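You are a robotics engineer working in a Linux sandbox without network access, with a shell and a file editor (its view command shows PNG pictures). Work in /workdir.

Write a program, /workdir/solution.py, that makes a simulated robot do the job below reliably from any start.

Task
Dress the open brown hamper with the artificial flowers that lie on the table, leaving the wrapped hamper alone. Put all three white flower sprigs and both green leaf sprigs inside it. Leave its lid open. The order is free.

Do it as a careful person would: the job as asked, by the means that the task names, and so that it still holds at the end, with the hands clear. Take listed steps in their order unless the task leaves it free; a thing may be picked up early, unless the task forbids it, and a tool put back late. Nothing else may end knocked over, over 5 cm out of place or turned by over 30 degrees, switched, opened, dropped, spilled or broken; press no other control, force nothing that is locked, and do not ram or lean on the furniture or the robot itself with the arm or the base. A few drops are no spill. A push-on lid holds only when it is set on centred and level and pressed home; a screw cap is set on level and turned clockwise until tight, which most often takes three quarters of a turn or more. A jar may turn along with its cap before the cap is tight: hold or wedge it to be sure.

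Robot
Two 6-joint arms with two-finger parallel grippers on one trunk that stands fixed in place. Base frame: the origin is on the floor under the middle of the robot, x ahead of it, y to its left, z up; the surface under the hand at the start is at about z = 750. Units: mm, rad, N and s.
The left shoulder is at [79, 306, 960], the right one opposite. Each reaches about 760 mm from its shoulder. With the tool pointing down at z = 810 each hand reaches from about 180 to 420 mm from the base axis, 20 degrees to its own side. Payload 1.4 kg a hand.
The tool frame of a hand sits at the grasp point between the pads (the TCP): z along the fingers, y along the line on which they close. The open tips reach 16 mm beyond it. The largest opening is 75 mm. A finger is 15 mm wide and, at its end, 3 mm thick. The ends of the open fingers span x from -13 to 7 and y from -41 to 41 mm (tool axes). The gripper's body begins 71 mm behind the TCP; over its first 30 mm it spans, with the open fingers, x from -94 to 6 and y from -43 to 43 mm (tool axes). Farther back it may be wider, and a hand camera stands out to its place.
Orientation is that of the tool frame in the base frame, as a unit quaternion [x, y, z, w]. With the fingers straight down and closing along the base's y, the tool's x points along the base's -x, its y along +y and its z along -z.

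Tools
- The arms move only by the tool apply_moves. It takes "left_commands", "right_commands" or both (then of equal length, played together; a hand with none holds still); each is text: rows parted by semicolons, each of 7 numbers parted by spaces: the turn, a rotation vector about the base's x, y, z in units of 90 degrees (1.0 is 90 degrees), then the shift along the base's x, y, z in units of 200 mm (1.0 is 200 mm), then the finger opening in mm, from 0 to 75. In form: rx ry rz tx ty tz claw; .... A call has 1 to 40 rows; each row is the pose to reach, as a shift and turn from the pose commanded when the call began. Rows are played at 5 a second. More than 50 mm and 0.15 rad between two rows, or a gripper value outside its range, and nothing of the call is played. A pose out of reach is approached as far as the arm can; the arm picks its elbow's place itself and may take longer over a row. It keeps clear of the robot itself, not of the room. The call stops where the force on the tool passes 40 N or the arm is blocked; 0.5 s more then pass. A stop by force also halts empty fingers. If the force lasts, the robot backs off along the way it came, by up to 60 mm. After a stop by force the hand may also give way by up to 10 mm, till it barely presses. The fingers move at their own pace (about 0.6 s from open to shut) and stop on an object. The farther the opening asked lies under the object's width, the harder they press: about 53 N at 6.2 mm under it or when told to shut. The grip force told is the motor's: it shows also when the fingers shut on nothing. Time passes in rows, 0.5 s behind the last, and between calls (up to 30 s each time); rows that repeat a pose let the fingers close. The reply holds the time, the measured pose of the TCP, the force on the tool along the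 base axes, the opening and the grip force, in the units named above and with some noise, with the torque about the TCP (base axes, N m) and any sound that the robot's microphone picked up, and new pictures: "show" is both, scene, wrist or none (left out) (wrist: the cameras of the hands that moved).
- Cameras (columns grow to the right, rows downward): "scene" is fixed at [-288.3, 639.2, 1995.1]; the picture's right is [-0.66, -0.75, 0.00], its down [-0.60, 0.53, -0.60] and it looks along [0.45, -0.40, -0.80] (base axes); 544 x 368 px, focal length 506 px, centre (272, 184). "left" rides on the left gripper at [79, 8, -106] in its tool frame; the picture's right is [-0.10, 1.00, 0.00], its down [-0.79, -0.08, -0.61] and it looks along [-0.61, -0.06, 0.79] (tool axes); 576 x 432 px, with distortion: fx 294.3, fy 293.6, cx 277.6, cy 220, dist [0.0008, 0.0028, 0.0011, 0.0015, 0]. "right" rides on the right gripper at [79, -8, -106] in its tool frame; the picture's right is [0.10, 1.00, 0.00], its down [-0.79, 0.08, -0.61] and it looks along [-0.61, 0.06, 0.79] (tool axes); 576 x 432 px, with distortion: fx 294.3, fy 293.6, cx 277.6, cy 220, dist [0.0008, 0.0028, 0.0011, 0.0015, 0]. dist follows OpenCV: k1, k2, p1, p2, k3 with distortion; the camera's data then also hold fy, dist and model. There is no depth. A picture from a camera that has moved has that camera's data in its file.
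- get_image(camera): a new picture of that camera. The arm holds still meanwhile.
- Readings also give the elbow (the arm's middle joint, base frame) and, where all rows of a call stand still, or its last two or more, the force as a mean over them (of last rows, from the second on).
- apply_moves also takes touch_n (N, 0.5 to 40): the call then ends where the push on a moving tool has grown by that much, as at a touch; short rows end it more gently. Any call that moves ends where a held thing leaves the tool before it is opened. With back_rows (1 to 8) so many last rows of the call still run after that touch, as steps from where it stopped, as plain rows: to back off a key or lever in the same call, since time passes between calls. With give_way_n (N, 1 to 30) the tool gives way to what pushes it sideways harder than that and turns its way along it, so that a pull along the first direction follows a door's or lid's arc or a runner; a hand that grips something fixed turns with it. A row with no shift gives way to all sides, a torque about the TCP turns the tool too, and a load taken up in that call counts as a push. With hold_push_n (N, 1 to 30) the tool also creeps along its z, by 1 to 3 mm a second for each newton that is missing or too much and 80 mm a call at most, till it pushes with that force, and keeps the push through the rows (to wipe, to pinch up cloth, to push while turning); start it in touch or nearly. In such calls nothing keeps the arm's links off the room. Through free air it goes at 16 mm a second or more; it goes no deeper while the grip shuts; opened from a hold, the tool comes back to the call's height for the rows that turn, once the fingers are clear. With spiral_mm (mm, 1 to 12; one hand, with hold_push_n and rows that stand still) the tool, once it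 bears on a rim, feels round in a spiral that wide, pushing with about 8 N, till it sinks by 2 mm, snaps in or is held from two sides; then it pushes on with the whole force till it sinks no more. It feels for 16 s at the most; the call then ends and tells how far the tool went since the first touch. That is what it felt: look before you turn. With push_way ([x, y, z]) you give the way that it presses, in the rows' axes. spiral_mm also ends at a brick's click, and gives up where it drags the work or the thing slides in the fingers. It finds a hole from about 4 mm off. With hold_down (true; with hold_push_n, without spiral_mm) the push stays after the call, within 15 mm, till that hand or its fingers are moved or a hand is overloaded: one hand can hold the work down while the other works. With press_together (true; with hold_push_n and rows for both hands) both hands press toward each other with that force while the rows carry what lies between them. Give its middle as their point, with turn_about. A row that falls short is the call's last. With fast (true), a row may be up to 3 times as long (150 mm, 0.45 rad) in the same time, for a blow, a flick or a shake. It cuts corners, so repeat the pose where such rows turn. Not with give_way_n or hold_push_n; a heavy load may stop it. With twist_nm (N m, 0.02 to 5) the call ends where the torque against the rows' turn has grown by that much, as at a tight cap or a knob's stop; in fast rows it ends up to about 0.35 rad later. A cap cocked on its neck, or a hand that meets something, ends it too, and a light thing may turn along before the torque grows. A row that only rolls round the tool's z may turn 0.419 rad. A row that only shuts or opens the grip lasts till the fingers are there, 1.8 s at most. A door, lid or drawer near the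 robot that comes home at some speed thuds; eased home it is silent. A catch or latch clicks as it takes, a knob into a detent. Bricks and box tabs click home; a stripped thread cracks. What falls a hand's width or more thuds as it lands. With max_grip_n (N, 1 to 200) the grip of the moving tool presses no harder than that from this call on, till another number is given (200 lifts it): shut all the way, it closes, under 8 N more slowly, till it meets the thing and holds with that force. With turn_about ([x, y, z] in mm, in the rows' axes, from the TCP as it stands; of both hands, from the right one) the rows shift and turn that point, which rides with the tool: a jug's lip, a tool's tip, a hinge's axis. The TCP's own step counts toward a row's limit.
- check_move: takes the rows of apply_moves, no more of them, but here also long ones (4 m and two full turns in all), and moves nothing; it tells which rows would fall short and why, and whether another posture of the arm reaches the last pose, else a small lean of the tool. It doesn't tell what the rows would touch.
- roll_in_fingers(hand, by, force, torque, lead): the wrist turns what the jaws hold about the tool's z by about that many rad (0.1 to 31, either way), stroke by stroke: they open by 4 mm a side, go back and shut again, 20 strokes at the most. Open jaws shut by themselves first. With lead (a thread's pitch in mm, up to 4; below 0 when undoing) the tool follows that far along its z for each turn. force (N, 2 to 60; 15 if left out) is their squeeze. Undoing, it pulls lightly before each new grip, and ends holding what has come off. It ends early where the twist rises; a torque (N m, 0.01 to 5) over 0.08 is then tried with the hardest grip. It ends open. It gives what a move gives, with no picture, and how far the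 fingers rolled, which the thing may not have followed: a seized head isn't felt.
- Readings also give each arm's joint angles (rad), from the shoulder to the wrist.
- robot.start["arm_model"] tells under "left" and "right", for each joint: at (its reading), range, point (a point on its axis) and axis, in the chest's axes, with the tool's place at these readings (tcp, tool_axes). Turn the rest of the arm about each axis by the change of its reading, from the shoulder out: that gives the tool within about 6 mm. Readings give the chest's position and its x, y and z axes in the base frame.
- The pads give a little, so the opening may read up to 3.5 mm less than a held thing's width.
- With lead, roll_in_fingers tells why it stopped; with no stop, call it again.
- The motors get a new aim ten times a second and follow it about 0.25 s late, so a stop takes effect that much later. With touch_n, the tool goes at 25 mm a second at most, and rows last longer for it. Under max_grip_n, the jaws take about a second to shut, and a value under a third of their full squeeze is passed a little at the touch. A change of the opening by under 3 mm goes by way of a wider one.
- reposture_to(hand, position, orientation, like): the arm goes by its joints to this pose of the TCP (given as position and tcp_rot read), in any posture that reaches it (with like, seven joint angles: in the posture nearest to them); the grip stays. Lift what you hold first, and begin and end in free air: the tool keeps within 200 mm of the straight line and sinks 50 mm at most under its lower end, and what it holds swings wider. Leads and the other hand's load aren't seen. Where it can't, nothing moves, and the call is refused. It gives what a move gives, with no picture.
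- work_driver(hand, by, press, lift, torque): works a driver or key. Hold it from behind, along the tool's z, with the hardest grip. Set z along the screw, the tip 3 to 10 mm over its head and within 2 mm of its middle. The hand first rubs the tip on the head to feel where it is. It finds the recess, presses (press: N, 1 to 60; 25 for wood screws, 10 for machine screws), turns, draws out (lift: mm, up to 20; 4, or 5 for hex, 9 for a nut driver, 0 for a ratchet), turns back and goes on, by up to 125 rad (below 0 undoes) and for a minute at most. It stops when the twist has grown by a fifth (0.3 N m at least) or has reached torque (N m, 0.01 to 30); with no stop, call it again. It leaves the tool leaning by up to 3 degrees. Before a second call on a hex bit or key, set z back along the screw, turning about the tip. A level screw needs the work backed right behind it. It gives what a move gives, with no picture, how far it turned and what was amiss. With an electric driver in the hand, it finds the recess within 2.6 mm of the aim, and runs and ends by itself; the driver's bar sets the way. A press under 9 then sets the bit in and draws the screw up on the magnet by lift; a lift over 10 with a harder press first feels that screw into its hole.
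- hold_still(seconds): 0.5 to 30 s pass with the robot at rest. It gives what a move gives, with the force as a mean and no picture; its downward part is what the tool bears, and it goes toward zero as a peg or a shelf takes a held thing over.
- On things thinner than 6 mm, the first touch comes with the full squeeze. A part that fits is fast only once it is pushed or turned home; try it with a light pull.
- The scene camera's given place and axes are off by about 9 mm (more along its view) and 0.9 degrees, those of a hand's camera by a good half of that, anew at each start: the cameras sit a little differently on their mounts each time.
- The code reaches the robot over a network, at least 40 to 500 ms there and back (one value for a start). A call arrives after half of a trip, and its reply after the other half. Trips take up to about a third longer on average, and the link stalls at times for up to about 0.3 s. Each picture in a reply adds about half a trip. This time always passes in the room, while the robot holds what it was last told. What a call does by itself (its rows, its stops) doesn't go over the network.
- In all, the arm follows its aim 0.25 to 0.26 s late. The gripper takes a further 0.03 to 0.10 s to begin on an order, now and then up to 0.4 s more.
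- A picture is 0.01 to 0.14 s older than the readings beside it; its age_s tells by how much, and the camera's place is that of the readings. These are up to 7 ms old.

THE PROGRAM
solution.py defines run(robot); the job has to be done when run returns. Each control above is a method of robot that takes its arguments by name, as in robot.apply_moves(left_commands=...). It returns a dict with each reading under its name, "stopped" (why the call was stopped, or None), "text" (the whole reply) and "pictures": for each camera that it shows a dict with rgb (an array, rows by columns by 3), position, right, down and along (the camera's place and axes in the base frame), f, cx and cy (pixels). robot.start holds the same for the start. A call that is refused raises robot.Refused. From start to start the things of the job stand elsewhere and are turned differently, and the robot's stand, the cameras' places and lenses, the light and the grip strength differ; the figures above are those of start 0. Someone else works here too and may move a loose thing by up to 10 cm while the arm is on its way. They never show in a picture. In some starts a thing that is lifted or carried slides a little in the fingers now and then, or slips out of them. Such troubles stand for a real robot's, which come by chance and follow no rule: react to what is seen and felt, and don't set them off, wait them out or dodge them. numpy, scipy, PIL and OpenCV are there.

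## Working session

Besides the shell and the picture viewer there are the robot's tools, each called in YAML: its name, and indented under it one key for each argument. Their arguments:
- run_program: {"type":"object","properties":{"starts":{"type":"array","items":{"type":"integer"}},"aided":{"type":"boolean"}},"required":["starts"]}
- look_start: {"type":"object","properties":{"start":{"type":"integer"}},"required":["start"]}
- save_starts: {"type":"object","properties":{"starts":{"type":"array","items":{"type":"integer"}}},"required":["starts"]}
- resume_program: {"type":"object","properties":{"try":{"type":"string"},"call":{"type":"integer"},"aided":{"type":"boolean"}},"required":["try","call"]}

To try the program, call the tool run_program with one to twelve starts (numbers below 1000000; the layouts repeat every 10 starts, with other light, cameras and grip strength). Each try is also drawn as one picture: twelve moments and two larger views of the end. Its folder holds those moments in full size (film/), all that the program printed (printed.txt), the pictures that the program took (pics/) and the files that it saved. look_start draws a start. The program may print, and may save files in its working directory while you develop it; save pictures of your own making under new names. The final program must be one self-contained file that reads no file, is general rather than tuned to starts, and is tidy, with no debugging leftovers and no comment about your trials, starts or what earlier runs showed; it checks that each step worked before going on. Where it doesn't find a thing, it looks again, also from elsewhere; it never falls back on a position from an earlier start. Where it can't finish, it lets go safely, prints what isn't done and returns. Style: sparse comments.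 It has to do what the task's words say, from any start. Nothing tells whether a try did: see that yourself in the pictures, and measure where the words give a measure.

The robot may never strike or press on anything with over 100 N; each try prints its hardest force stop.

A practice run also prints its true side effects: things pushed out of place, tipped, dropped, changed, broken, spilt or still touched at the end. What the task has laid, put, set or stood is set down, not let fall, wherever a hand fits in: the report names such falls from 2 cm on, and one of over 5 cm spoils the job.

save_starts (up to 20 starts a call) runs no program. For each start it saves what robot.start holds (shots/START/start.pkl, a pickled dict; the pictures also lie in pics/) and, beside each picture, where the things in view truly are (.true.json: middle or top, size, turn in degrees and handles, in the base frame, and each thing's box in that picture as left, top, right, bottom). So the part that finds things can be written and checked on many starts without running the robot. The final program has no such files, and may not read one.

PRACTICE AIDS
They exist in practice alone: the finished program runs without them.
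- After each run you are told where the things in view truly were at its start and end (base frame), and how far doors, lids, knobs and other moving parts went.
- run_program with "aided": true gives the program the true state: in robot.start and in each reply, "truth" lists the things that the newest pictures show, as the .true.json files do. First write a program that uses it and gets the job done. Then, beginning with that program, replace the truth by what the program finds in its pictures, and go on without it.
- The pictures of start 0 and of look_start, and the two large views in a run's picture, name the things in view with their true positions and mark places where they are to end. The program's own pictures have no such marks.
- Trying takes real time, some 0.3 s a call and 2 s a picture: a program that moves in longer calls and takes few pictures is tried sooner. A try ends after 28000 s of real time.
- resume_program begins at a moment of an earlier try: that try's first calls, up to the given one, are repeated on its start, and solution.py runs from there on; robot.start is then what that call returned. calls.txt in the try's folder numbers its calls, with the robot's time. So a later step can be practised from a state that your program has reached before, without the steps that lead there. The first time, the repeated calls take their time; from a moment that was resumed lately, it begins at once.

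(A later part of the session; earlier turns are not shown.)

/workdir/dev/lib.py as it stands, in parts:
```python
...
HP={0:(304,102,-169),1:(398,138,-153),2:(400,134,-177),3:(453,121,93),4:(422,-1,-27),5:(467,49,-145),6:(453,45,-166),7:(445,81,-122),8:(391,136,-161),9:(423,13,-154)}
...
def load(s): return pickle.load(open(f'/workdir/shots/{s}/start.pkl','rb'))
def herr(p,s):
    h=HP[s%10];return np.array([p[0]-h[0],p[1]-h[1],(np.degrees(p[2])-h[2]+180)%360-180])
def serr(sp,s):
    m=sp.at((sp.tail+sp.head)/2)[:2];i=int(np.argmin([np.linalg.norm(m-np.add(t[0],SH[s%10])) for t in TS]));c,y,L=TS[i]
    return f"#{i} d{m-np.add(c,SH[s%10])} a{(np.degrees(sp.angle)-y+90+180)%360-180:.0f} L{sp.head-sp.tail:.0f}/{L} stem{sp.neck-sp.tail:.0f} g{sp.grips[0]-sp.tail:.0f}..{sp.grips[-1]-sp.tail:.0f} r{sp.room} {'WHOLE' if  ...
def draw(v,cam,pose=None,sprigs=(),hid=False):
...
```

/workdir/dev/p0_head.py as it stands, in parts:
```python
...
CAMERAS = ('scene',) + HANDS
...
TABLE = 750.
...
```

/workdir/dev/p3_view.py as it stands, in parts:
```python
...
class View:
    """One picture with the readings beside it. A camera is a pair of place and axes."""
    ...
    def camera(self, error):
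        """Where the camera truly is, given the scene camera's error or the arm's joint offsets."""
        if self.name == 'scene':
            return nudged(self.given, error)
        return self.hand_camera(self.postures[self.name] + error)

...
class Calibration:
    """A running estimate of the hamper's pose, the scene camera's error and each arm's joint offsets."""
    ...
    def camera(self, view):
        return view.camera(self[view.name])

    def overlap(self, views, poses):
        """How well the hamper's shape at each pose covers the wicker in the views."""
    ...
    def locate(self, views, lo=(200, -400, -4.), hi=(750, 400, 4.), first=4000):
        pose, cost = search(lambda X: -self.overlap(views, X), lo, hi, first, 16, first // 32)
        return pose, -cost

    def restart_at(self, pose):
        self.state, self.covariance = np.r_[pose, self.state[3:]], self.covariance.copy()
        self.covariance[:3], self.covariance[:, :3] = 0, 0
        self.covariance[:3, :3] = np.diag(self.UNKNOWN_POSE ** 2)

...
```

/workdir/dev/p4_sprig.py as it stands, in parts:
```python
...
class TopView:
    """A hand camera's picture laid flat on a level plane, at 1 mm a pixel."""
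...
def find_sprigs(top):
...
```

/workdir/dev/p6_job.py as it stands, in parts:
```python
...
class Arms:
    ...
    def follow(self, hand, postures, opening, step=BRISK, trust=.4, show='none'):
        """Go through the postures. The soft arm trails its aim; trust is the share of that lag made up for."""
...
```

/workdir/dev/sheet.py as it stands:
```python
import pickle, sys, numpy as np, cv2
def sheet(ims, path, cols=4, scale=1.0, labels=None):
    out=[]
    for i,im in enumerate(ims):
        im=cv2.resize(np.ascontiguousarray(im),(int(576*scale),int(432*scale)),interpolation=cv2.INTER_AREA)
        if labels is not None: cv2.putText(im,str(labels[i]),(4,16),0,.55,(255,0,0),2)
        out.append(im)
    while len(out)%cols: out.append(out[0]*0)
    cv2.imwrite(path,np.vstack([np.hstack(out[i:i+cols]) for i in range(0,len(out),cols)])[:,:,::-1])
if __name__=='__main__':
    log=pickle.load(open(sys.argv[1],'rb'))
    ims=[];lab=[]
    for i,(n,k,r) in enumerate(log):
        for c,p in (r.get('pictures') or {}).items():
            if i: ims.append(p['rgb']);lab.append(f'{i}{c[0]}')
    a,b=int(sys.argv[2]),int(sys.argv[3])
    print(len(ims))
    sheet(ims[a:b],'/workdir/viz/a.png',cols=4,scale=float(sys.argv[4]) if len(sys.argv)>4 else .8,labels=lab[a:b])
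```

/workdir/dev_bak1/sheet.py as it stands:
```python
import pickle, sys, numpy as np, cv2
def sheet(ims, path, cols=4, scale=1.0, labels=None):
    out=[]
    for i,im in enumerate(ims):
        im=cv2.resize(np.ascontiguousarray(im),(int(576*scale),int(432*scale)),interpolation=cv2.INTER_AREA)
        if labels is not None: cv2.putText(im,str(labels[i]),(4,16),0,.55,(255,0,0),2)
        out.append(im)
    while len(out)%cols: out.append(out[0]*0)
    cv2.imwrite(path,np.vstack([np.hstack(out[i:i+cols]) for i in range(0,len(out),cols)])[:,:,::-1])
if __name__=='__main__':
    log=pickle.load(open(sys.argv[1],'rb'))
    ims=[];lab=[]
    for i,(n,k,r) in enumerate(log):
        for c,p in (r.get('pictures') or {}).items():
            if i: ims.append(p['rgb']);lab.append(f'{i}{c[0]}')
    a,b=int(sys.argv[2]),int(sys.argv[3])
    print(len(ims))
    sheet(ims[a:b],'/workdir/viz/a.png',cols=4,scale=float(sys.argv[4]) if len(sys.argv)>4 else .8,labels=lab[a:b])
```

```bash
cd /workdir/dev; pkill -f events.py; export OMP_NUM_THREADS=1; (python3 events.py 2 15 14 > /tmp/e14.txt 2>&1; cp ../viz/a.png ../viz/e14.png) & 
cat > t7.py <<'E'
from lib import *
say=lambda *a:None
import lib
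lib.say=say
for s in range(100,160):
    r=load(s); t=time.time()
    views=[View(r,n) for n in CAMERAS]
    c=Calibration(views); pose,score=c.locate(views); c.restart_at(pose); share=c.follow(views)
    out=[]
    for v in views[1:]:
        out+=[serr(sp,s).split()[0]+('W' if sp.whole else '') for sp in find_sprigs(TopView(v,c.camera(v),TABLE))]
    print(s,herr(pose,s),herr(c['hamper'],s),'score %.2f share %.2f'%(score,share),out,'%.0fs'%(time.time()-t),flush=True)
E
timeout 560 python3 t7.py; wait
```

```text
100 [-6.7  4.6 -8.7] [ 10.2 -11.5  -1.1] score 0.36 share 0.93 ['#0', '#1', '#4W', '#2W', '#3'] 4s
101 [-11.8  15.1   0.2] [-10.1  15.3   0. ] score 0.08 share 0.75 ['#1', '#4', '#2W', '#3'] 3s
102 [-2.1  2.7  6.2] [ 1.7 -0.6  1.5] score 1.08 share 0.79 ['#0', '#1', '#4W', '#2W', '#3'] 4s
103 [-0.8 -8.2  4.2] [-5.6  1.9  2.2] score 0.33 share 0.96 ['#0', '#4W', '#2W', '#3'] 4s
104 [ 9.  -0.5  0.4] [-1.2 -1.7 -1.3] score 0.49 share 0.93 ['#0W', '#1W', '#2W', '#4W', '#3'] 4s
105 [-2.7  5.7 -0.1] [-0.7  8.9  0.3] score 0.44 share 0.80 ['#4', '#2'] 3s
106 [11.9 -2.8 -3.8] [ 7.6  1.  -0.4] score 0.50 share 0.88 ['#4', '#2', '#3'] 3s
107 [-12.1  -6.4 -11. ] [-4.7 -6.3  0.3] score 0.25 share 0.78 ['#0', '#4', '#2W', '#3'] 4s
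108 [  4.9  -2.7 -12.4] [ 3.7 -8.9 -0.6] score 0.33 share 0.93 ['#4', '#2W', '#3'] 3s
109 [-3.7 14.1  3.9] [-2.3 -0.   0.8] score 0.73 share 0.95 ['#0W', '#1W', '#2W', '#4', '#3'] 4s
110 [ 10.  -29.    8.3] [ 1.3 -3.9 -0.5] score 0.37 share 0.98 ['#0', '#1W', '#4W', '#2W', '#3'] 4s
111 [-20.2  13.5  -4.2] [-14.6  13.2  -0.5] score 0.33 share 0.96 ['#0', '#1', '#4', '#2W', '#3W'] 3s
112 [-21.4   5.    2.3] [-4.3 -0.3  1. ] score 1.01 share 0.81 ['#0', '#1', '#4', '#2W', '#3'] 4s
113 [-23.3   2.2   2.1] [-21.6   4.1   0.3] score 0.49 share 0.99 ['#0', '#4W', '#2W', '#3'] 4s
114 [11.   0.9 -1. ] [5.8 0.8 0.9] score 0.93 share 0.91 ['#0W', '#1W', '#2W', '#4W', '#3'] 4s
115 [ 5.4  1.3 -0.9] [ 4.1  1.5 -0.6] score 0.62 share 0.92 ['#4', '#2W', '#3'] 3s
116 [-12.8  -5.1   4.5] [-7.2 -1.4  1.7] score 0.44 share 0.83 ['#4', '#2W', '#3'] 3s
117 [  0.7 -13.9  -8.8] [-0.8 -9.7  0.6] score 0.44 share 0.92 ['#0', '#4', '#2W', '#3'] 3s
118 [34.1  9.3  2. ] [40.3  1.5  0.4] score 0.42 share 0.82 ['#1', '#4W', '#2W', '#3'] 3s
119 [12.1  0.9  9.2] [-7.5  1.3  0.5] score 0.81 share 0.93 ['#0W', '#1W', '#2', '#4'] 3s
120 [ 25.2 -22.    1.7] [ 10.9 -15.3  -1.3] score 0.22 share 0.86 ['#0', '#1W', '#4W', '#2W', '#3'] 3s
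121 [  6.3 -16.2  -2.1] [ -4.6 -11.1  -0.5] score 0.32 share 0.95 ['#0', '#1', '#4W', '#2W', '#3'] 3s
122 [-7.5 -1.3  1.6] [-1.7  1.   0.3] score 1.01 share 0.83 ['#0', '#1', '#2W', '#4', '#3'] 3s
123 [-194.9   54.3  -33.1] [-194.9   54.3  -33.1] score 0.10 share 0.24 ['#0', '#4W', '#2W', '#3'] 4s
124 [-6.2 -5.   2. ] [ 3.5 -3.9  0.7] score 0.93 share 0.93 ['#0W', '#1W', '#2W', '#4W', '#3'] 4s
125 [-11.6  -1.6   0.1] [-4.5  3.1  0. ] score 0.51 share 0.96 ['#4', '#2', '#3'] 3s
126 [2.2 4.5 4.2] [-6.5  3.1  0.8] score 0.47 share 0.85 ['#4', '#2W', '#3'] 3s
127 [-3.3  1.4  2.7] [-2.4  0.8  0.3] score 0.48 share 0.84 ['#0', '#4', '#2W', '#3'] 3s
128 [ 22.2 -21.  -16.3] [11.4 -7.8 -1.2] score 0.35 share 0.94 ['#1', '#4', '#2W', '#3W'] 3s
129 [-0.2  6.3 -6.8] [ 5.2 -6.  -1.3] score 0.75 share 0.91 ['#0W', '#1W', '#2', '#4', '#3'] 3s
130 [-1.1 -5.3  7.8] [  9.8 -12.   -0.2] score 0.47 share 0.94 ['#0', '#1W', '#4W', '#2W', '#3'] 4s
131 [-2.4 -1.5  3.2] [-2.1 -3.2  0.1] score 0.34 share 0.97 ['#0', '#1', '#4W', '#2W', '#3'] 3s
132 [-9.   7.3  1.5] [-8.3  8.9 -0.3] score 0.99 share 0.82 ['#0', '#1', '#4W', '#2W', '#3'] 3s
133 [-35.   -6.6   1.3] [-24.9  -3.5  -0.5] score 0.48 share 0.97 ['#0', '#4W', '#2W', '#3'] 4s
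134 [-1.5 -3.3  0.6] [-0.3  0.  -0.1] score 0.46 share 0.96 ['#0W', '#1W', '#2W', '#4W', '#3'] 4s
135 [-5.3 -0.3 -0.9] [-10.1   8.1   0.3] score 0.32 share 0.84 ['#4', '#2', '#3'] 3s
136 [0.6 2.7 1.6] [-1.8  5.7  1. ] score 0.45 share 0.80 ['#4', '#2W', '#3'] 3s
137 [-7.   1.3  2.3] [-1.7  6.8  0.2] score 0.31 share 0.78 ['#0', '#4', '#2W', '#3'] 4s
138 [-16.4  -9.9  -1.1] [ -3.2 -11.5  -0.4] score 0.39 share 0.97 ['#1', '#4', '#2W', '#3'] 4s
139 [-5.9 -2.5 -1.6] [-2.4 -1.5 -0.1] score 0.72 share 0.91 ['#0W', '#1W', '#2', '#4'] 4s
140 [-51.1  -8.7 -13.2] [-38.1  -3.4 -13.7] score 0.11 share 0.60 ['#0', '#1W', '#4W', '#2W', '#3'] 4s
141 [14.6 -5.8  2.3] [12.5 -4.2  0.1] score 0.25 share 0.88 ['#0', '#1', '#4', '#2W', '#3W'] 3s
142 [ -1.8 -14.3  -4. ] [ 0.5 -6.4 -0.6] score 0.94 share 0.84 ['#0', '#1', '#4', '#2W', '#3'] 4s
143 [-21.8  21.4  -9.7] [-0.8  4.3  0.4] score 0.68 share 0.92 ['#0', '#1', '#4W', '#2W', '#3'] 4s
144 [ 0.7  0.9 -0.1] [ 2.3 -0.7 -0.3] score 0.90 share 0.94 ['#0W', '#1W', '#4W', '#2W', '#3'] 4s
145 [-13.8  -4.2  -0.7] [-19.3   2.3   0.3] score 0.45 share 0.83 ['#4', '#2W', '#3'] 4s
146 [ 3.4 -7.2  0.5] [-1.5 -1.6  0.6] score 0.54 share 0.93 ['#4', '#2W', '#3'] 4s
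147 [-0.7 -5.3  0.2] [-8.5  0.6  0.2] score 0.49 share 0.89 ['#0', '#2', '#4'] 4s
148 [-11.5  -7.4  -3.4] [-6.3 -6.3 -0.8] score 0.33 share 0.95 ['#1', '#4W', '#2W', '#3'] 3s
149 [18.  10.7 -9. ] [11.   1.5 -0.9] score 0.76 share 0.72 ['#0W', '#1W', '#2W', '#4', '#3'] 3s
150 [-12.6   8.4  -8.1] [-0.9 -6.9 -2.1] score 0.41 share 0.86 ['#0', '#1W', '#4W', '#2W', '#3'] 4s
151 [  1.6 -14.2  -2.3] [ 0.5 -4.  -1.2] score 0.30 share 0.95 ['#0', '#1', '#4W', '#2W', '#3'] 4s
152 [-15.   -2.4  -2.9] [-11.8   1.2  -0.4] score 0.83 share 0.69 ['#0', '#1', '#4', '#2W', '#3'] 4s
153 [-199.1   36.9  -28.6] [-199.1   36.9  -28.6] score 0.06 share 0.17 ['#0', '#4W', '#2W', '#3'] 4s
154 [-3.4  5.7  1.5] [-2.8  3.4 -1.1] score 0.71 share 0.88 ['#0W', '#1W', '#2W', '#4W', '#3'] 4s
155 [-1.5 -4.7  0.3] [0.5 8.7 0.6] score 0.50 share 0.80 ['#4', '#2W', '#3'] 3s
156 [ 10.6 -14.1   1.8] [ 6.9 -8.8  0.9] score 0.50 share 0.91 ['#4', '#2'] 3s
157 [ 1.8 -4.4  1.2] [-0.3 -0.9 -0.2] score 0.45 share 0.85 ['#0', '#2W', '#4', '#3'] 3s
158 [-8.6 17.3 -6.6] [ 4.6 15.7  0.5] score 0.33 share 0.95 ['#1', '#4', '#2W', '#3'] 3s
159 [-0.8  1.3 -0.5] [-1.3 -0.6  0.3] score 0.86 share 0.96 ['#0W', '#1W', '#4', '#2', '#3'] 3s
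```

```bash
cd /workdir/dev; export OMP_NUM_THREADS=1; cat > t8.py <<'E'
from lib import *
import lib
lib.say=lambda *a:None
ims=[];labels=[]
for s in map(int,sys.argv[1:]):
    r=load(s)
    views=[View(r,n) for n in CAMERAS]
    c=Calibration(views); h=HP[s%10]; tp=np.array([h[0],h[1],np.radians(h[2])])
    for v in views[:2]:
        ims.append(cv2.resize(draw(v,c.camera(v),tp,hid=True),(480,340))); labels.append(str(s))
        ims.append(cv2.resize(np.dstack([(v.wicker*255).astype(np.uint8)]*3),(480,340))); labels.append('')
    print(s,c.overlap(views,tp[None]),[c.overlap([v],tp[None]) for v in views])
sheet(ims,'/workdir/viz/a.png',cols=4,scale=1,labels=labels)
E
python3 t8.py 123 153 140 118; cat /tmp/e14.txt | tail -40
```

```text
123 [-0.] [array([-0.1]), array([0.]), array([-0.])]
153 [-0.] [array([-0.1]), array([0.]), array([0.])]
140 [0.] [array([0.]), array([0.]), array([0.])]
118 [0.2] [array([0.2]), array([0.]), array([-0.])]
[61 t186] path 1.0 -0.00 -0.00 0.00
[62 t191] hamper [ 454.5   41.9 -166.3] share 1.00 [array([ 0.1,  0.2,  0.1,  1.1,  0.8, -0.3]), array([-0.5, -0.1,  0. , -1. ,  1.5,  1.2])]
[62 t191] found []
[62 t191] look left gain 0.05 cost -0.3
[62 t191] path 6.8 0.39 0.39 5.99
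[64 t204] hamper [ 454.7   42.1 -166.4] share 1.00 [array([-0.1,  0.3,  0.2,  1.4,  1.2, -1. ]), array([-0.4, -0.1,  0. , -1. ,  1.5,  1.2])]
[64 t204] found []
[64 t204] look left gain 0.05 cost -0.6
[64 t204] path 0.6 0.01 0.00 0.00
[65 t208] hamper [ 454.5   42.5 -166.3] share 0.98 [array([-0.2,  0.3,  0.2,  1.4,  1.3, -1.1]), array([-0.4, -0.1,  0. , -1. ,  1.5,  1.2])]
[65 t208] found []
[65 t208] look left gain 0.05 cost -0.7
[65 t208] path 0.8 -0.00 -0.00 0.35
[66 t211] hamper [ 454.3   42.8 -166.3] share 0.99 [array([-0.2,  0.3,  0.2,  1.4,  1.2, -1.2]), array([-0.4, -0.1,  0. , -1. ,  1.5,  1.2])]
[66 t211] found []
[66 t211] look left gain 0.11 cost -2.0
[66 t211] path 0.6 0.04 0.04 0.00
[67 t215] hamper [ 453.9   42.8 -166.4] share 0.98 [array([-0.2,  0.4,  0.2,  1.5,  1.2, -1.3]), array([-0.4, -0.1,  0.1, -1. ,  1.5,  1.2])]
[67 t215] found []
[67 t215] look right gain 0.02 cost -0.1
[67 t215] path 4.8 -0.00 -0.00 7.04
[69 t225] path 3.4 -0.00 -0.00 3.36
[71 t233] hamper [ 454.    42.8 -166.3] share 1.00 [array([-0.2,  0.4,  0.2,  1.5,  1.2, -1.3]), array([-0.4, -0.1,  0.1, -1. ,  1.5,  1.2])]
[71 t233] found []
[71 t233] look right gain 0.03 cost -0.1
[71 t233] path 1.6 -0.00 -0.00 1.03
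[72 t239] hamper [ 454.2   42.7 -166.3] share 0.98 [array([-0.2,  0.4,  0.2,  1.5,  1.2, -1.3]), array([-0.3, -0.1,  0.1, -0.9,  1.5,  1.2])]
[72 t239] found []
[72 t239] look left gain 0.00 cost 0.0
[72 t239] look right gain 0.38 cost -7.3
[72 t239] path 1.4 -0.00 -0.00 3.02
[73 t242] hamper [ 454.1   42.8 -166.3] share 0.98 [array([-0.2,  0.4,  0.2,  1.5,  1.2, -1.3]), array([-0.3, -0.1,  0.1, -0.9,  1.5,  1.2])]
[73 t242] found []
[73 t242] look right gain 0.30 cost -5.6
[73 t242] path 0.6 -0.00 -0.00 0.00
[74 t246] hamper [ 454.1   42.7 -166.3] share 0.99 [array([-0.2,  0.4,  0.2,  1.5,  1.2, -1.3]), array([-0.3, -0.1,  0. , -0.9,  1.4,  1.3])]
[74 t246] found []
[74 t246] path 3.6 -0.00 -0.00 0.25
3 of 5 sprigs are in the hamper
RESULT 6 445 None 3 t255 calls 76 pics 61 cpu 60 {'joint': 9, 'self': (40, 60), 'hamper': (12, 67), 'organiser': (126, 66), 'wrapped': (60, 36), 'tin': (43, 37), 'jar': (129, 37), 'arms': (242, 46)} falls [5, 3, 3] []
```

View /workdir/viz/a.png

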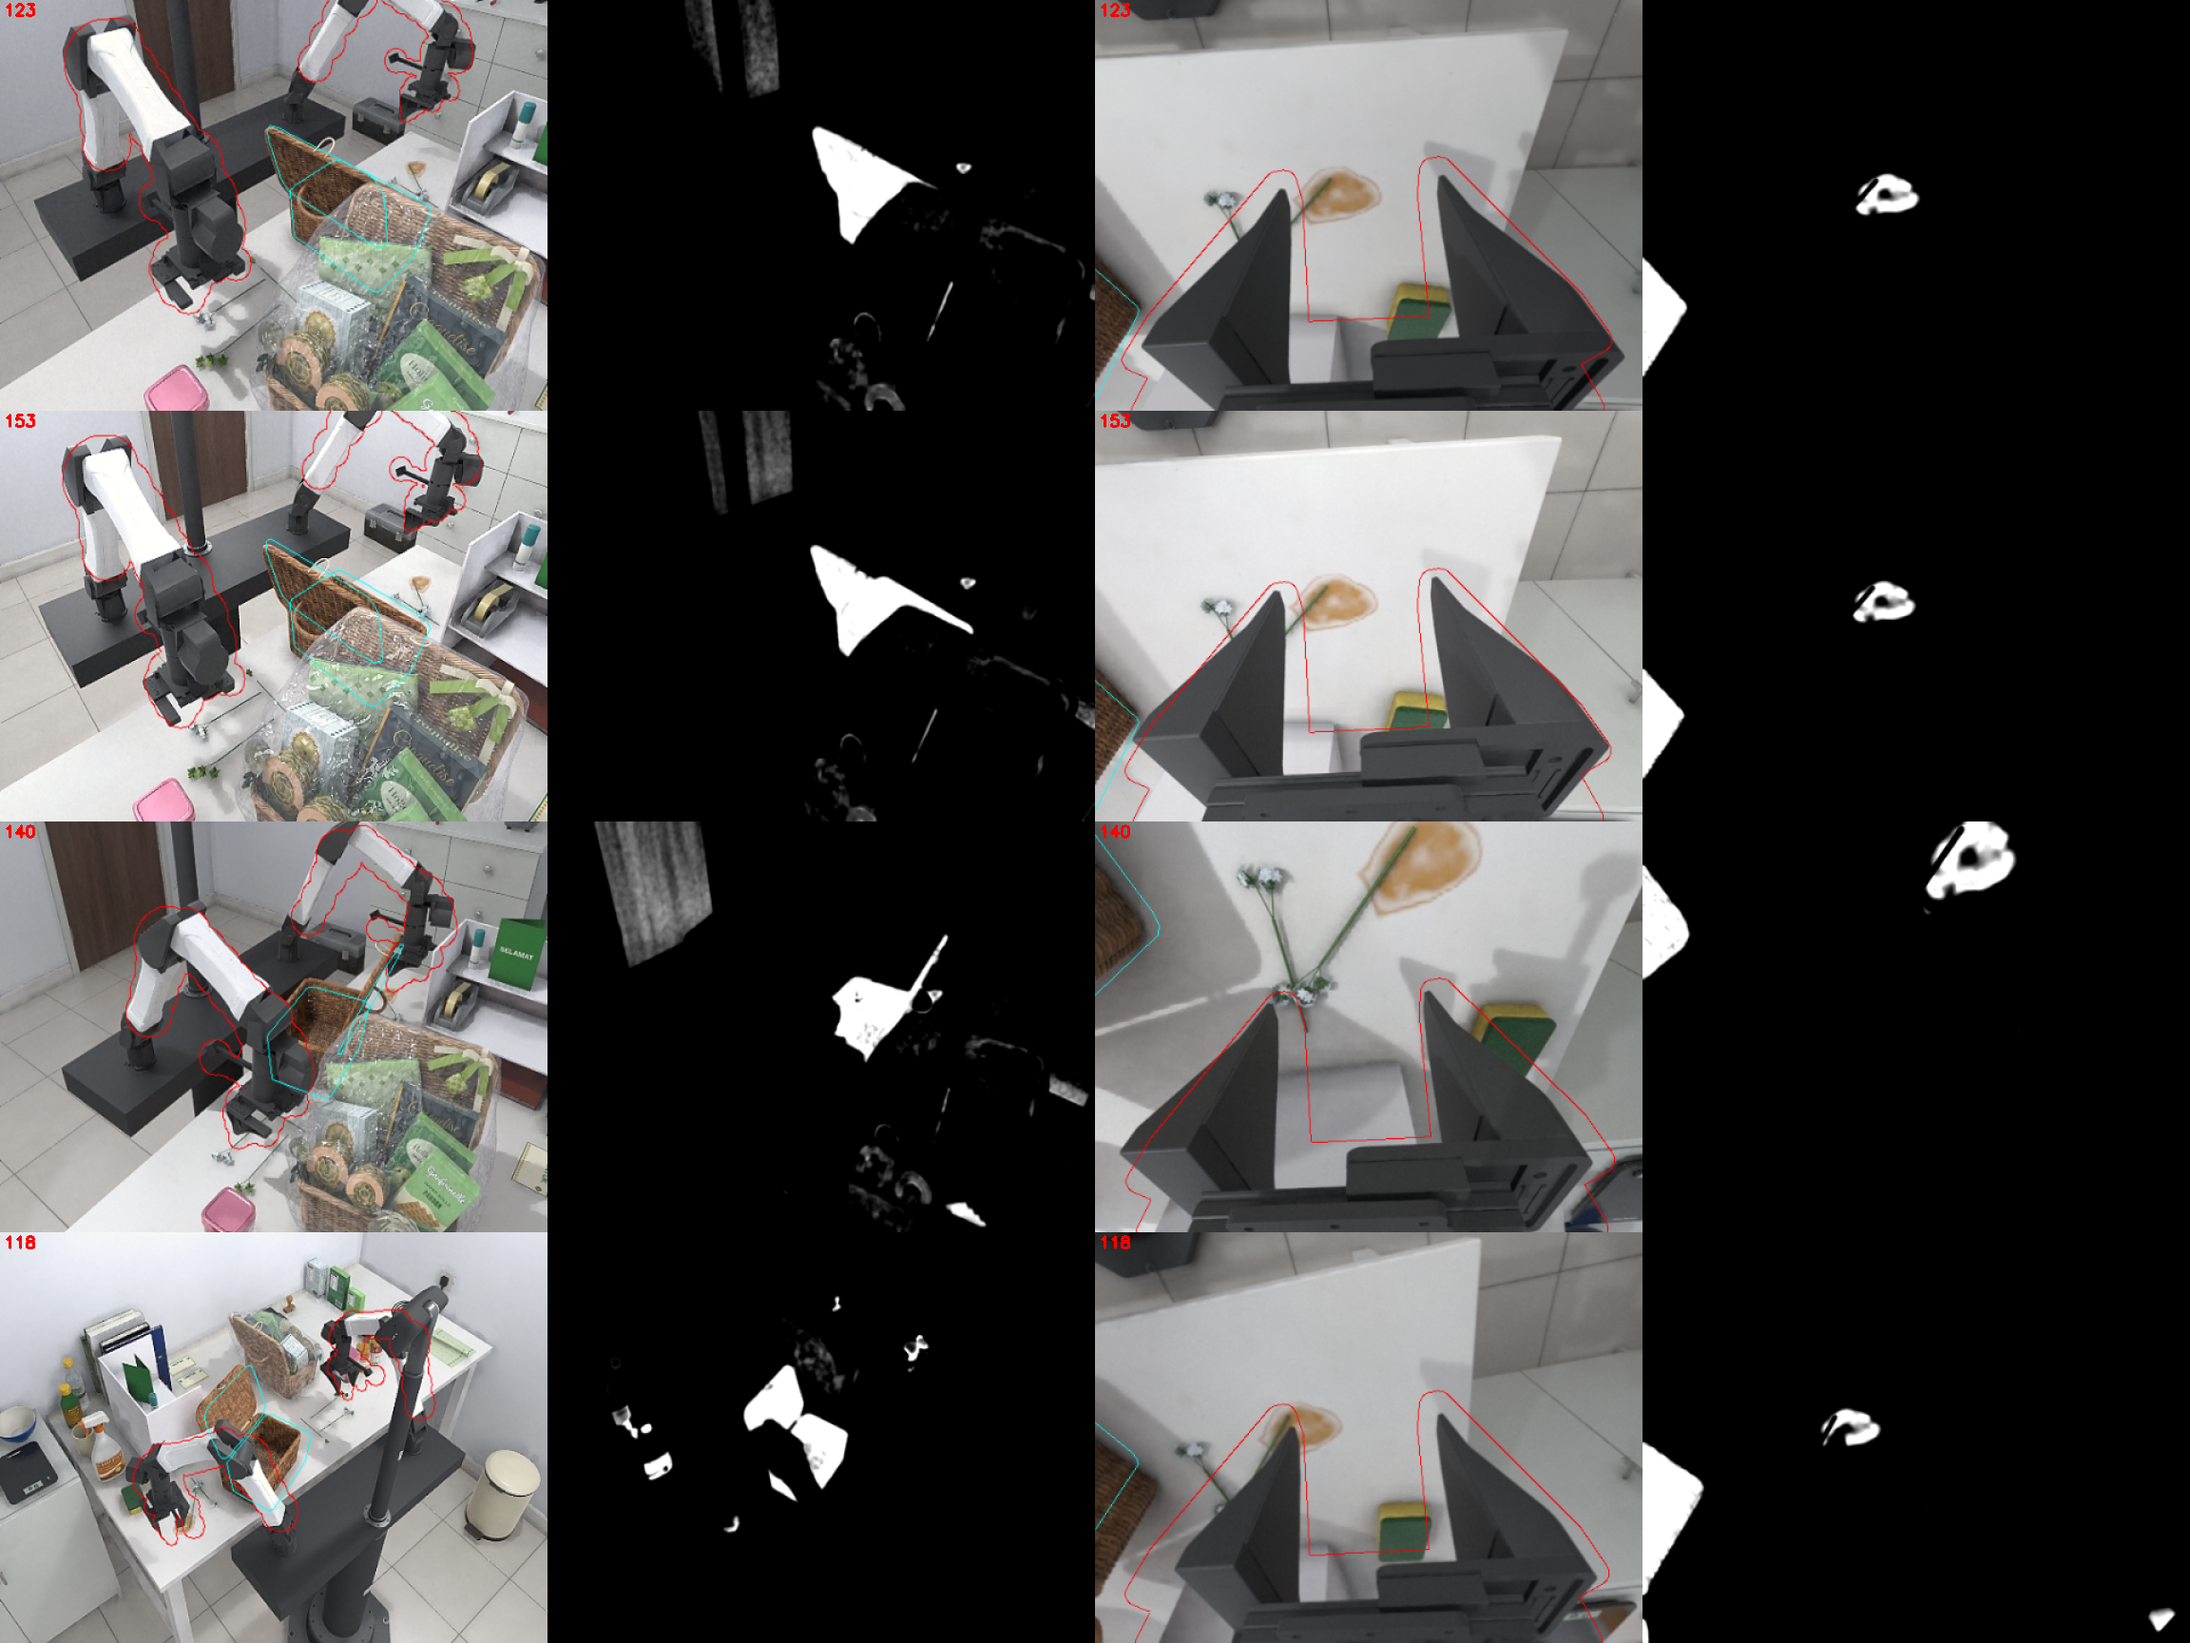

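```bash
cd /workdir/dev; export OMP_NUM_THREADS=1; cat > t9.py <<'E'
from lib import *
for s in list(range(0,20))+list(range(100,120)):
    r=load(s); print(s,np.round(r['left_position']),np.round(r['right_position']),np.round(r['left_tcp_rot'],2),np.round(r['pictures']['scene']['position']))
E
python3 t9.py; head -c 3000 /tmp/e14.txt; grep -n "found" /tmp/e14.txt | head -20
```

```text
0 [378. 409. 886.] [ 399. -302.  885.] [0. 1. 0. 0.] [-288.  639. 1995.]
1 [315. 548. 886.] [ 398. -301.  884.] [-0.  1.  0.  0.] [ 897.  681. 2016.]
2 [386. 223. 886.] [ 398. -304.  884.] [ 0.  1.  0. -0.] [-284.  900. 1726.]
3 [399. 298. 884.] [ 397. -300.  884.] [ 0.  1. -0.  0.] [-436. 1147. 2015.]
4 [398. 300. 886.] [ 394. -300.  884.] [0. 1. 0. 0.] [ 917. -134. 1749.]
5 [331. 532. 893.] [ 397. -303.  884.] [-0.  1.  0.  0.] [1052. -416. 2040.]
6 [332. 532. 890.] [ 399. -300.  885.] [-0.  1.  0.  0.] [1026. -395. 1582.]
7 [378. 410. 885.] [ 397. -300.  883.] [0. 1. 0. 0.] [ 969.  171. 1709.]
8 [316. 542. 886.] [ 398. -299.  884.] [-0.  1.  0.  0.] [1007.  588. 1997.]
9 [394. 301. 886.] [ 399. -300.  884.] [-0.  1. -0. -0.] [-358. -786. 1715.]
10 [378. 409. 887.] [ 399. -299.  886.] [0. 1. 0. 0.] [ 924. -399. 1509.]
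11 [316. 547. 886.] [ 398. -301.  884.] [-0.  1.  0.  0.] [ 878.  295. 1761.]
12 [385. 222. 885.] [ 398. -304.  884.] [ 0.  1. -0. -0.] [-162.  637. 1520.]
13 [301. 566. 888.] [ 397. -300.  884.] [-0.  1.  0.  0.] [-225. -846. 1624.]
14 [398. 297. 886.] [ 394. -300.  885.] [ 0.  1. -0.  0.] [ 953. -317. 1666.]
15 [331. 532. 892.] [ 397. -303.  884.] [-0.  1.  0.  0.] [ 955. -333. 1690.]
16 [331. 532. 890.] [ 398. -303.  885.] [-0.  1.  0.  0.] [ 981. -493. 1542.]
17 [378. 409. 884.] [ 397. -299.  883.] [0. 1. 0. 0.] [ 814. 1001. 1671.]
18 [315. 544. 887.] [ 398. -303.  884.] [-0.  1.  0.  0.] [ 953.  222. 1717.]
19 [395. 301. 886.] [ 399. -301.  884.] [ 0.  1. -0. -0.] [ 985. -424. 1576.]
100 [378. 408. 886.] [ 400. -303.  886.] [-0.  1.  0. -0.] [-196.  514. 1665.]
101 [316. 547. 886.] [ 398. -303.  885.] [-0.  1.  0.  0.] [1019. -413. 1480.]
102 [385. 221. 885.] [ 398. -304.  884.] [ 0.  1. -0. -0.] [-478. 1129. 1995.]
103 [301. 566. 887.] [ 397. -300.  884.] [-0.  1.  0.  0.] [-528. 1090. 2023.]
104 [397. 299. 885.] [ 394. -301.  884.] [ 0.  1. -0.  0.] [-645. -960. 1947.]
105 [330. 533. 892.] [ 397. -301.  885.] [-0.  1.  0.  0.] [1029. -365. 1607.]
106 [330. 533. 890.] [ 399. -300.  884.] [-0.  1.  0.  0.] [1011. -545. 1993.]
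107 [379. 410. 885.] [ 397. -303.  884.] [0. 1. 0. 0.] [ 898.  634. 1456.]
108 [316. 542. 886.] [ 397. -303.  884.] [-0.  1.  0.  0.] [ 878.  343. 1741.]
109 [394. 300. 886.] [ 399. -303.  884.] [ 0.  1. -0. -0.] [ 948.  230. 1699.]
110 [378. 408. 887.] [ 399. -299.  886.] [-0.  1.  0.  0.] [ -99.  543. 1702.]
111 [315. 548. 887.] [ 398. -301.  884.] [-0.  1.  0.  0.] [ 894.  214. 1769.]
112 [386. 223. 886.] [ 398. -300.  884.] [ 0.  1. -0. -0.] [-197.  635. 1488.]
113 [301. 566. 887.] [ 397. -300.  884.] [-0.  1.  0.  0.] [ 919.   68. 1749.]
114 [398. 297. 885.] [ 394. -300.  884.] [ 0.  1. -0.  0.] [ 974.  -10. 1716.]
115 [331. 532. 893.] [ 397. -300.  884.] [-0.  1.  0.  0.] [ 186.  584. 1775.]
116 [331. 533. 890.] [ 398. -300.  885.] [-0.  1.  0.  0.] [1099. -546. 1935.]
117 [377. 408. 886.] [ 397. -303.  883.] [-0.  1.  0. -0.] [ 944.  140. 1735.]
118 [315. 544. 887.] [ 398. -299.  884.] [-0.  1.  0.  0.] [-559.  892. 2205.]
119 [394. 301. 886.] [ 399. -303.  884.] [ 0.  1. -0. -0.] [-296. -738. 1816.]
14 slip 4 60 [0 t0] hamper [ 451.1   41.5 -166.5] share 0.96 [array([-0.1,  0.1,  0.1,  0.3,  0.5,  0.8]), array([-0.3, -0.3, -0.2, -0.3,  1. ,  0.8])]
[0 t0] found []
[0 t0] found [<[ 472. -153.] a181 L108 st69 r22>]
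[0 t0] look right gain 0.80 cost -15.7
[0 t0] path 4.6 -0.00 -0.00 0.00
[1 t4] path 6.5 -0.00 -0.00 0.22
[3 t11] hamper [ 453.4   41.1 -166.3] share 1.00 [array([-0.1,  0.1,  0.1,  0.2,  0.5,  0.7]), array([-0.3, -0.1, -0. , -0.7,  1.2,  1.3])]
[3 t11] found []
[3 t11] look right gain 1.00 cost -19.6
[3 t11] path 0.6 -0.00 -0.00 0.00
[4 t15] hamper [ 453.8   41.7 -166.3] share 0.99 [array([-0.1,  0.1,  0.1,  0.2,  0.5,  0.6]), array([-0.3, -0.1, -0. , -0.8,  1.3,  1.2])]
[4 t15] found [<[ 506. -153.] a179 L172 st132 r22 W>, <[ 565. -225.] a274 L81 st74 r22>, <[ 493. -199.] a87 L73 st70 r22>]
[4 t15] transfer right <[ 506. -153.] a179 L172 st132 r22 W> [76.9  1.5 23.1  6.1  0.9] cost 1.6 False 0
[4 t15] path 1.4 -0.00 -0.00 1.00
[5 t20] hamper [ 453.9   41.9 -166.3] share 0.98 [array([-0.1,  0.1,  0.1,  0.2,  0.5,  0.6]), array([-0.4, -0.1, -0. , -0.8,  1.4,  1.2])]
[5 t20] match 0 0.01 [48. 38. 32. 24. 18.  1. 15. 22. 32. 43. 59.]
[5 t20] again (array([0. , 0.5, 0. ]), 1)
[6 t22] hamper [ 453.9   41.8 -166.2] share 0.95 [array([-0.1,  0.1,  0.1,  0.2,  0.5,  0.6]), array([-0.4, -0.1, -0. , -0.8,  1.4,  1.2])]
[6 t22] match 0 0.01 [43. 37. 33. 28. 23.  1. 19. 26. 28. 37. 47.]
[6 t22] again (array([ 0., -0.,  0.]), 0)
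[6 t22] low [ 2.5 -0.1 31.2] offset -0.5
[7 t24] pressed [ 0.6  0.2 -2.4] [ 0.6  0.2 11.6] [0. 0. 0.]
[8 t25] eased [ 1.   0.4 -2.6] [0. 0. 0.]
[9 t27] grip 2.7 [ 1.   0.4 -2.6]
[10 t30] place [ -0.1 -20.  -18.8   1.5   0.1  -4.5   4.7] cost 0.1 crowding 0.00
[10 t30] path 2.0 -0.00 -0.00 2.98
[11 t34] hamper [ 454.3   42.1 -166.2] share 0.99 [array([-0.1,  0.1,  0.1,  0.2,  0.5,  0.6]), array([-0.3, -0.1,  0. , -0.8,  1.3,  1.3])]
[11 t34] place [  0.9 -19.8 -18.8   1.5   0.1  -4.3   4.6] cost 0.1 crowding 0.02
[12 t37] down [ 1.8 -1.4 64.8] [ 1.7 -1.4  4.8] [0. 0. 0.]
[13 t39] down [ 1.8 -0.4  2.8] [ 1.7 -0.4  2.8] [0. 0. 0.]
[16 t45] laid 84
[16 t45] look right gain 0.98 cost -19.1
[16 t45] path 1.5 -0.00 -0.00 1.02
[17 t51] hamper [ 454.6   42.2 -166.1] share 0.98 [array([-0.1,  0.1,  0.1,  0.2,  0.5,  0.5]), array([-0.4, -0.1,  0. , -0.8,  1.4,  1.2])]
[17 t51] found [<[ 568. -292.] a275 L217 st164 r22>, <[ 490. -242.] a267 L158 st144 r22>]
[17 t51] look right gain 0.91 cost -18.0
[17 t51] path 0.5 -0.00 -0.00 0.03
[18 t53] hamper [ 454.7   42.1 -166.2] share 0.99 [array([-0.1,  0.1,  0.1,  0.2,  0.5,  0.5]), array([-0.4, -0.1,  0. , -0.9,  1.4,  1.2])]
[18 t53] found [<[ 569. -294.] a275 L220 st154 r22 W>, <[ 489. -255.] a266 L188 st143 r22 W>]
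[18 t53] transfer right <[ 489. -255.] a266 L188 st143 r22 W> [69.7  0.1 -4.3  0.3  0.4] cost 0.1 False 0
[18 t53] path 0.5 -0.00 -0.00 0.00
[19 t57] hamper [ 454.7   42.1 -166.2] share 0.96 [array([-0.1,  0.1,  0.1,  0.2,  0.5,  0.5]), array([-0.4, -0.1,  0. , -0.9,  1.4,  2:[0 t0] found []
3:[0 t0] found [<[ 472. -153.] a181 L108 st69 r22>]
8:[3 t11] found []
12:[4 t15] found [<[ 506. -153.] a179 L172 st132 r22 W>, <[ 565. -225.] a274 L81 st74 r22>, <[ 493. -199.] a87 L73 st70 r22>]
35:[17 t51] found [<[ 568. -292.] a275 L217 st164 r22>, <[ 490. -242.] a267 L158 st144 r22>]
39:[18 t53] found [<[ 569. -294.] a275 L220 st154 r22 W>, <[ 489. -255.] a266 L188 st143 r22 W>]
62:[32 t92] found [<[ 569. -293.] a274 L220 st163 r22 W>]
85:[46 t128] found []
89:[47 t131] found []
94:[50 t143] found []
99:[53 t153] found []
104:[57 t171] found []
109:[60 t183] found []
114:[62 t191] found []
118:[64 t204] found []
122:[65 t208] found []
126:[66 t211] found []
130:[67 t215] found []
135:[71 t233] found []
139:[72 t239] found []
```

```bash
cd /workdir/dev; export OMP_NUM_THREADS=1; grep -n "look " /tmp/e14.txt | tail -22; cp ../viz/e14.png ../viz/b.png; python3 - <<'E'
from PIL import Image
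im=Image.open('/workdir/viz/e14.png'); print(im.size)
E
cat sheet.py
```

```text
4:[0 t0] look right gain 0.80 cost -15.7
9:[3 t11] look right gain 1.00 cost -19.6
32:[16 t45] look right gain 0.98 cost -19.1
36:[17 t51] look right gain 0.91 cost -18.0
59:[30 t83] look right gain 1.00 cost -18.9
82:[45 t125] look right gain 0.30 cost -5.8
86:[46 t128] look right gain 0.17 cost -3.2
90:[47 t131] look left gain 0.17 cost -3.2
95:[50 t143] look right gain 0.22 cost -3.9
100:[53 t153] look left gain 0.12 cost -1.7
105:[57 t171] look right gain 0.08 cost -1.3
110:[60 t183] look left gain 0.07 cost -0.9
115:[62 t191] look left gain 0.05 cost -0.3
119:[64 t204] look left gain 0.05 cost -0.6
123:[65 t208] look left gain 0.05 cost -0.7
127:[66 t211] look left gain 0.11 cost -2.0
131:[67 t215] look right gain 0.02 cost -0.1
136:[71 t233] look right gain 0.03 cost -0.1
140:[72 t239] look left gain 0.00 cost 0.0
141:[72 t239] look right gain 0.38 cost -7.3
145:[73 t242] look right gain 0.30 cost -5.6
(1840, 1032)
import pickle, sys, numpy as np, cv2
def sheet(ims, path, cols=4, scale=1.0, labels=None):
    out=[]
    for i,im in enumerate(ims):
        im=cv2.resize(np.ascontiguousarray(im),(int(576*scale),int(432*scale)),interpolation=cv2.INTER_AREA)
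        if labels is not None: cv2.putText(im,str(labels[i]),(4,16),0,.55,(255,0,0),2)
        out.append(im)
    while len(out)%cols: out.append(out[0]*0)
    cv2.imwrite(path,np.vstack([np.hstack(out[i:i+cols]) for i in range(0,len(out),cols)])[:,:,::-1])
if __name__=='__main__':
    log=pickle.load(open(sys.argv[1],'rb'))
    ims=[];lab=[]
    for i,(n,k,r) in enumerate(log):
        for c,p in (r.get('pictures') or {}).items():
            if i: ims.append(p['rgb']);lab.append(f'{i}{c[0]}')
    a,b=int(sys.argv[2]),int(sys.argv[3])
    print(len(ims))
    sheet(ims[a:b],'/workdir/viz/a.png',cols=4,scale=float(sys.argv[4]) if len(sys.argv)>4 else .8,labels=lab[a:b])
```

```bash
cd /workdir/dev; export OMP_NUM_THREADS=1; sed -i 's|^if only: sheet.*|if only: P=[p for p in M.pics if p[0][-1]!="s"][-24:]; sheet([p for _,p in P],"/workdir/viz/a.png",cols=6,scale=.55,labels=[l for l,_ in P])|' events.py; python3 events.py 2 15 14 > /tmp/e14.txt 2>&1; tail -1 /tmp/e14.txt
```

```text
RESULT 6 445 None 3 t255 calls 76 pics 61 cpu 52 {'joint': 9, 'self': (40, 60), 'hamper': (12, 67), 'organiser': (126, 66), 'wrapped': (60, 36), 'tin': (43, 37), 'jar': (129, 37), 'arms': (242, 46)} falls [5, 3, 3] []
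```

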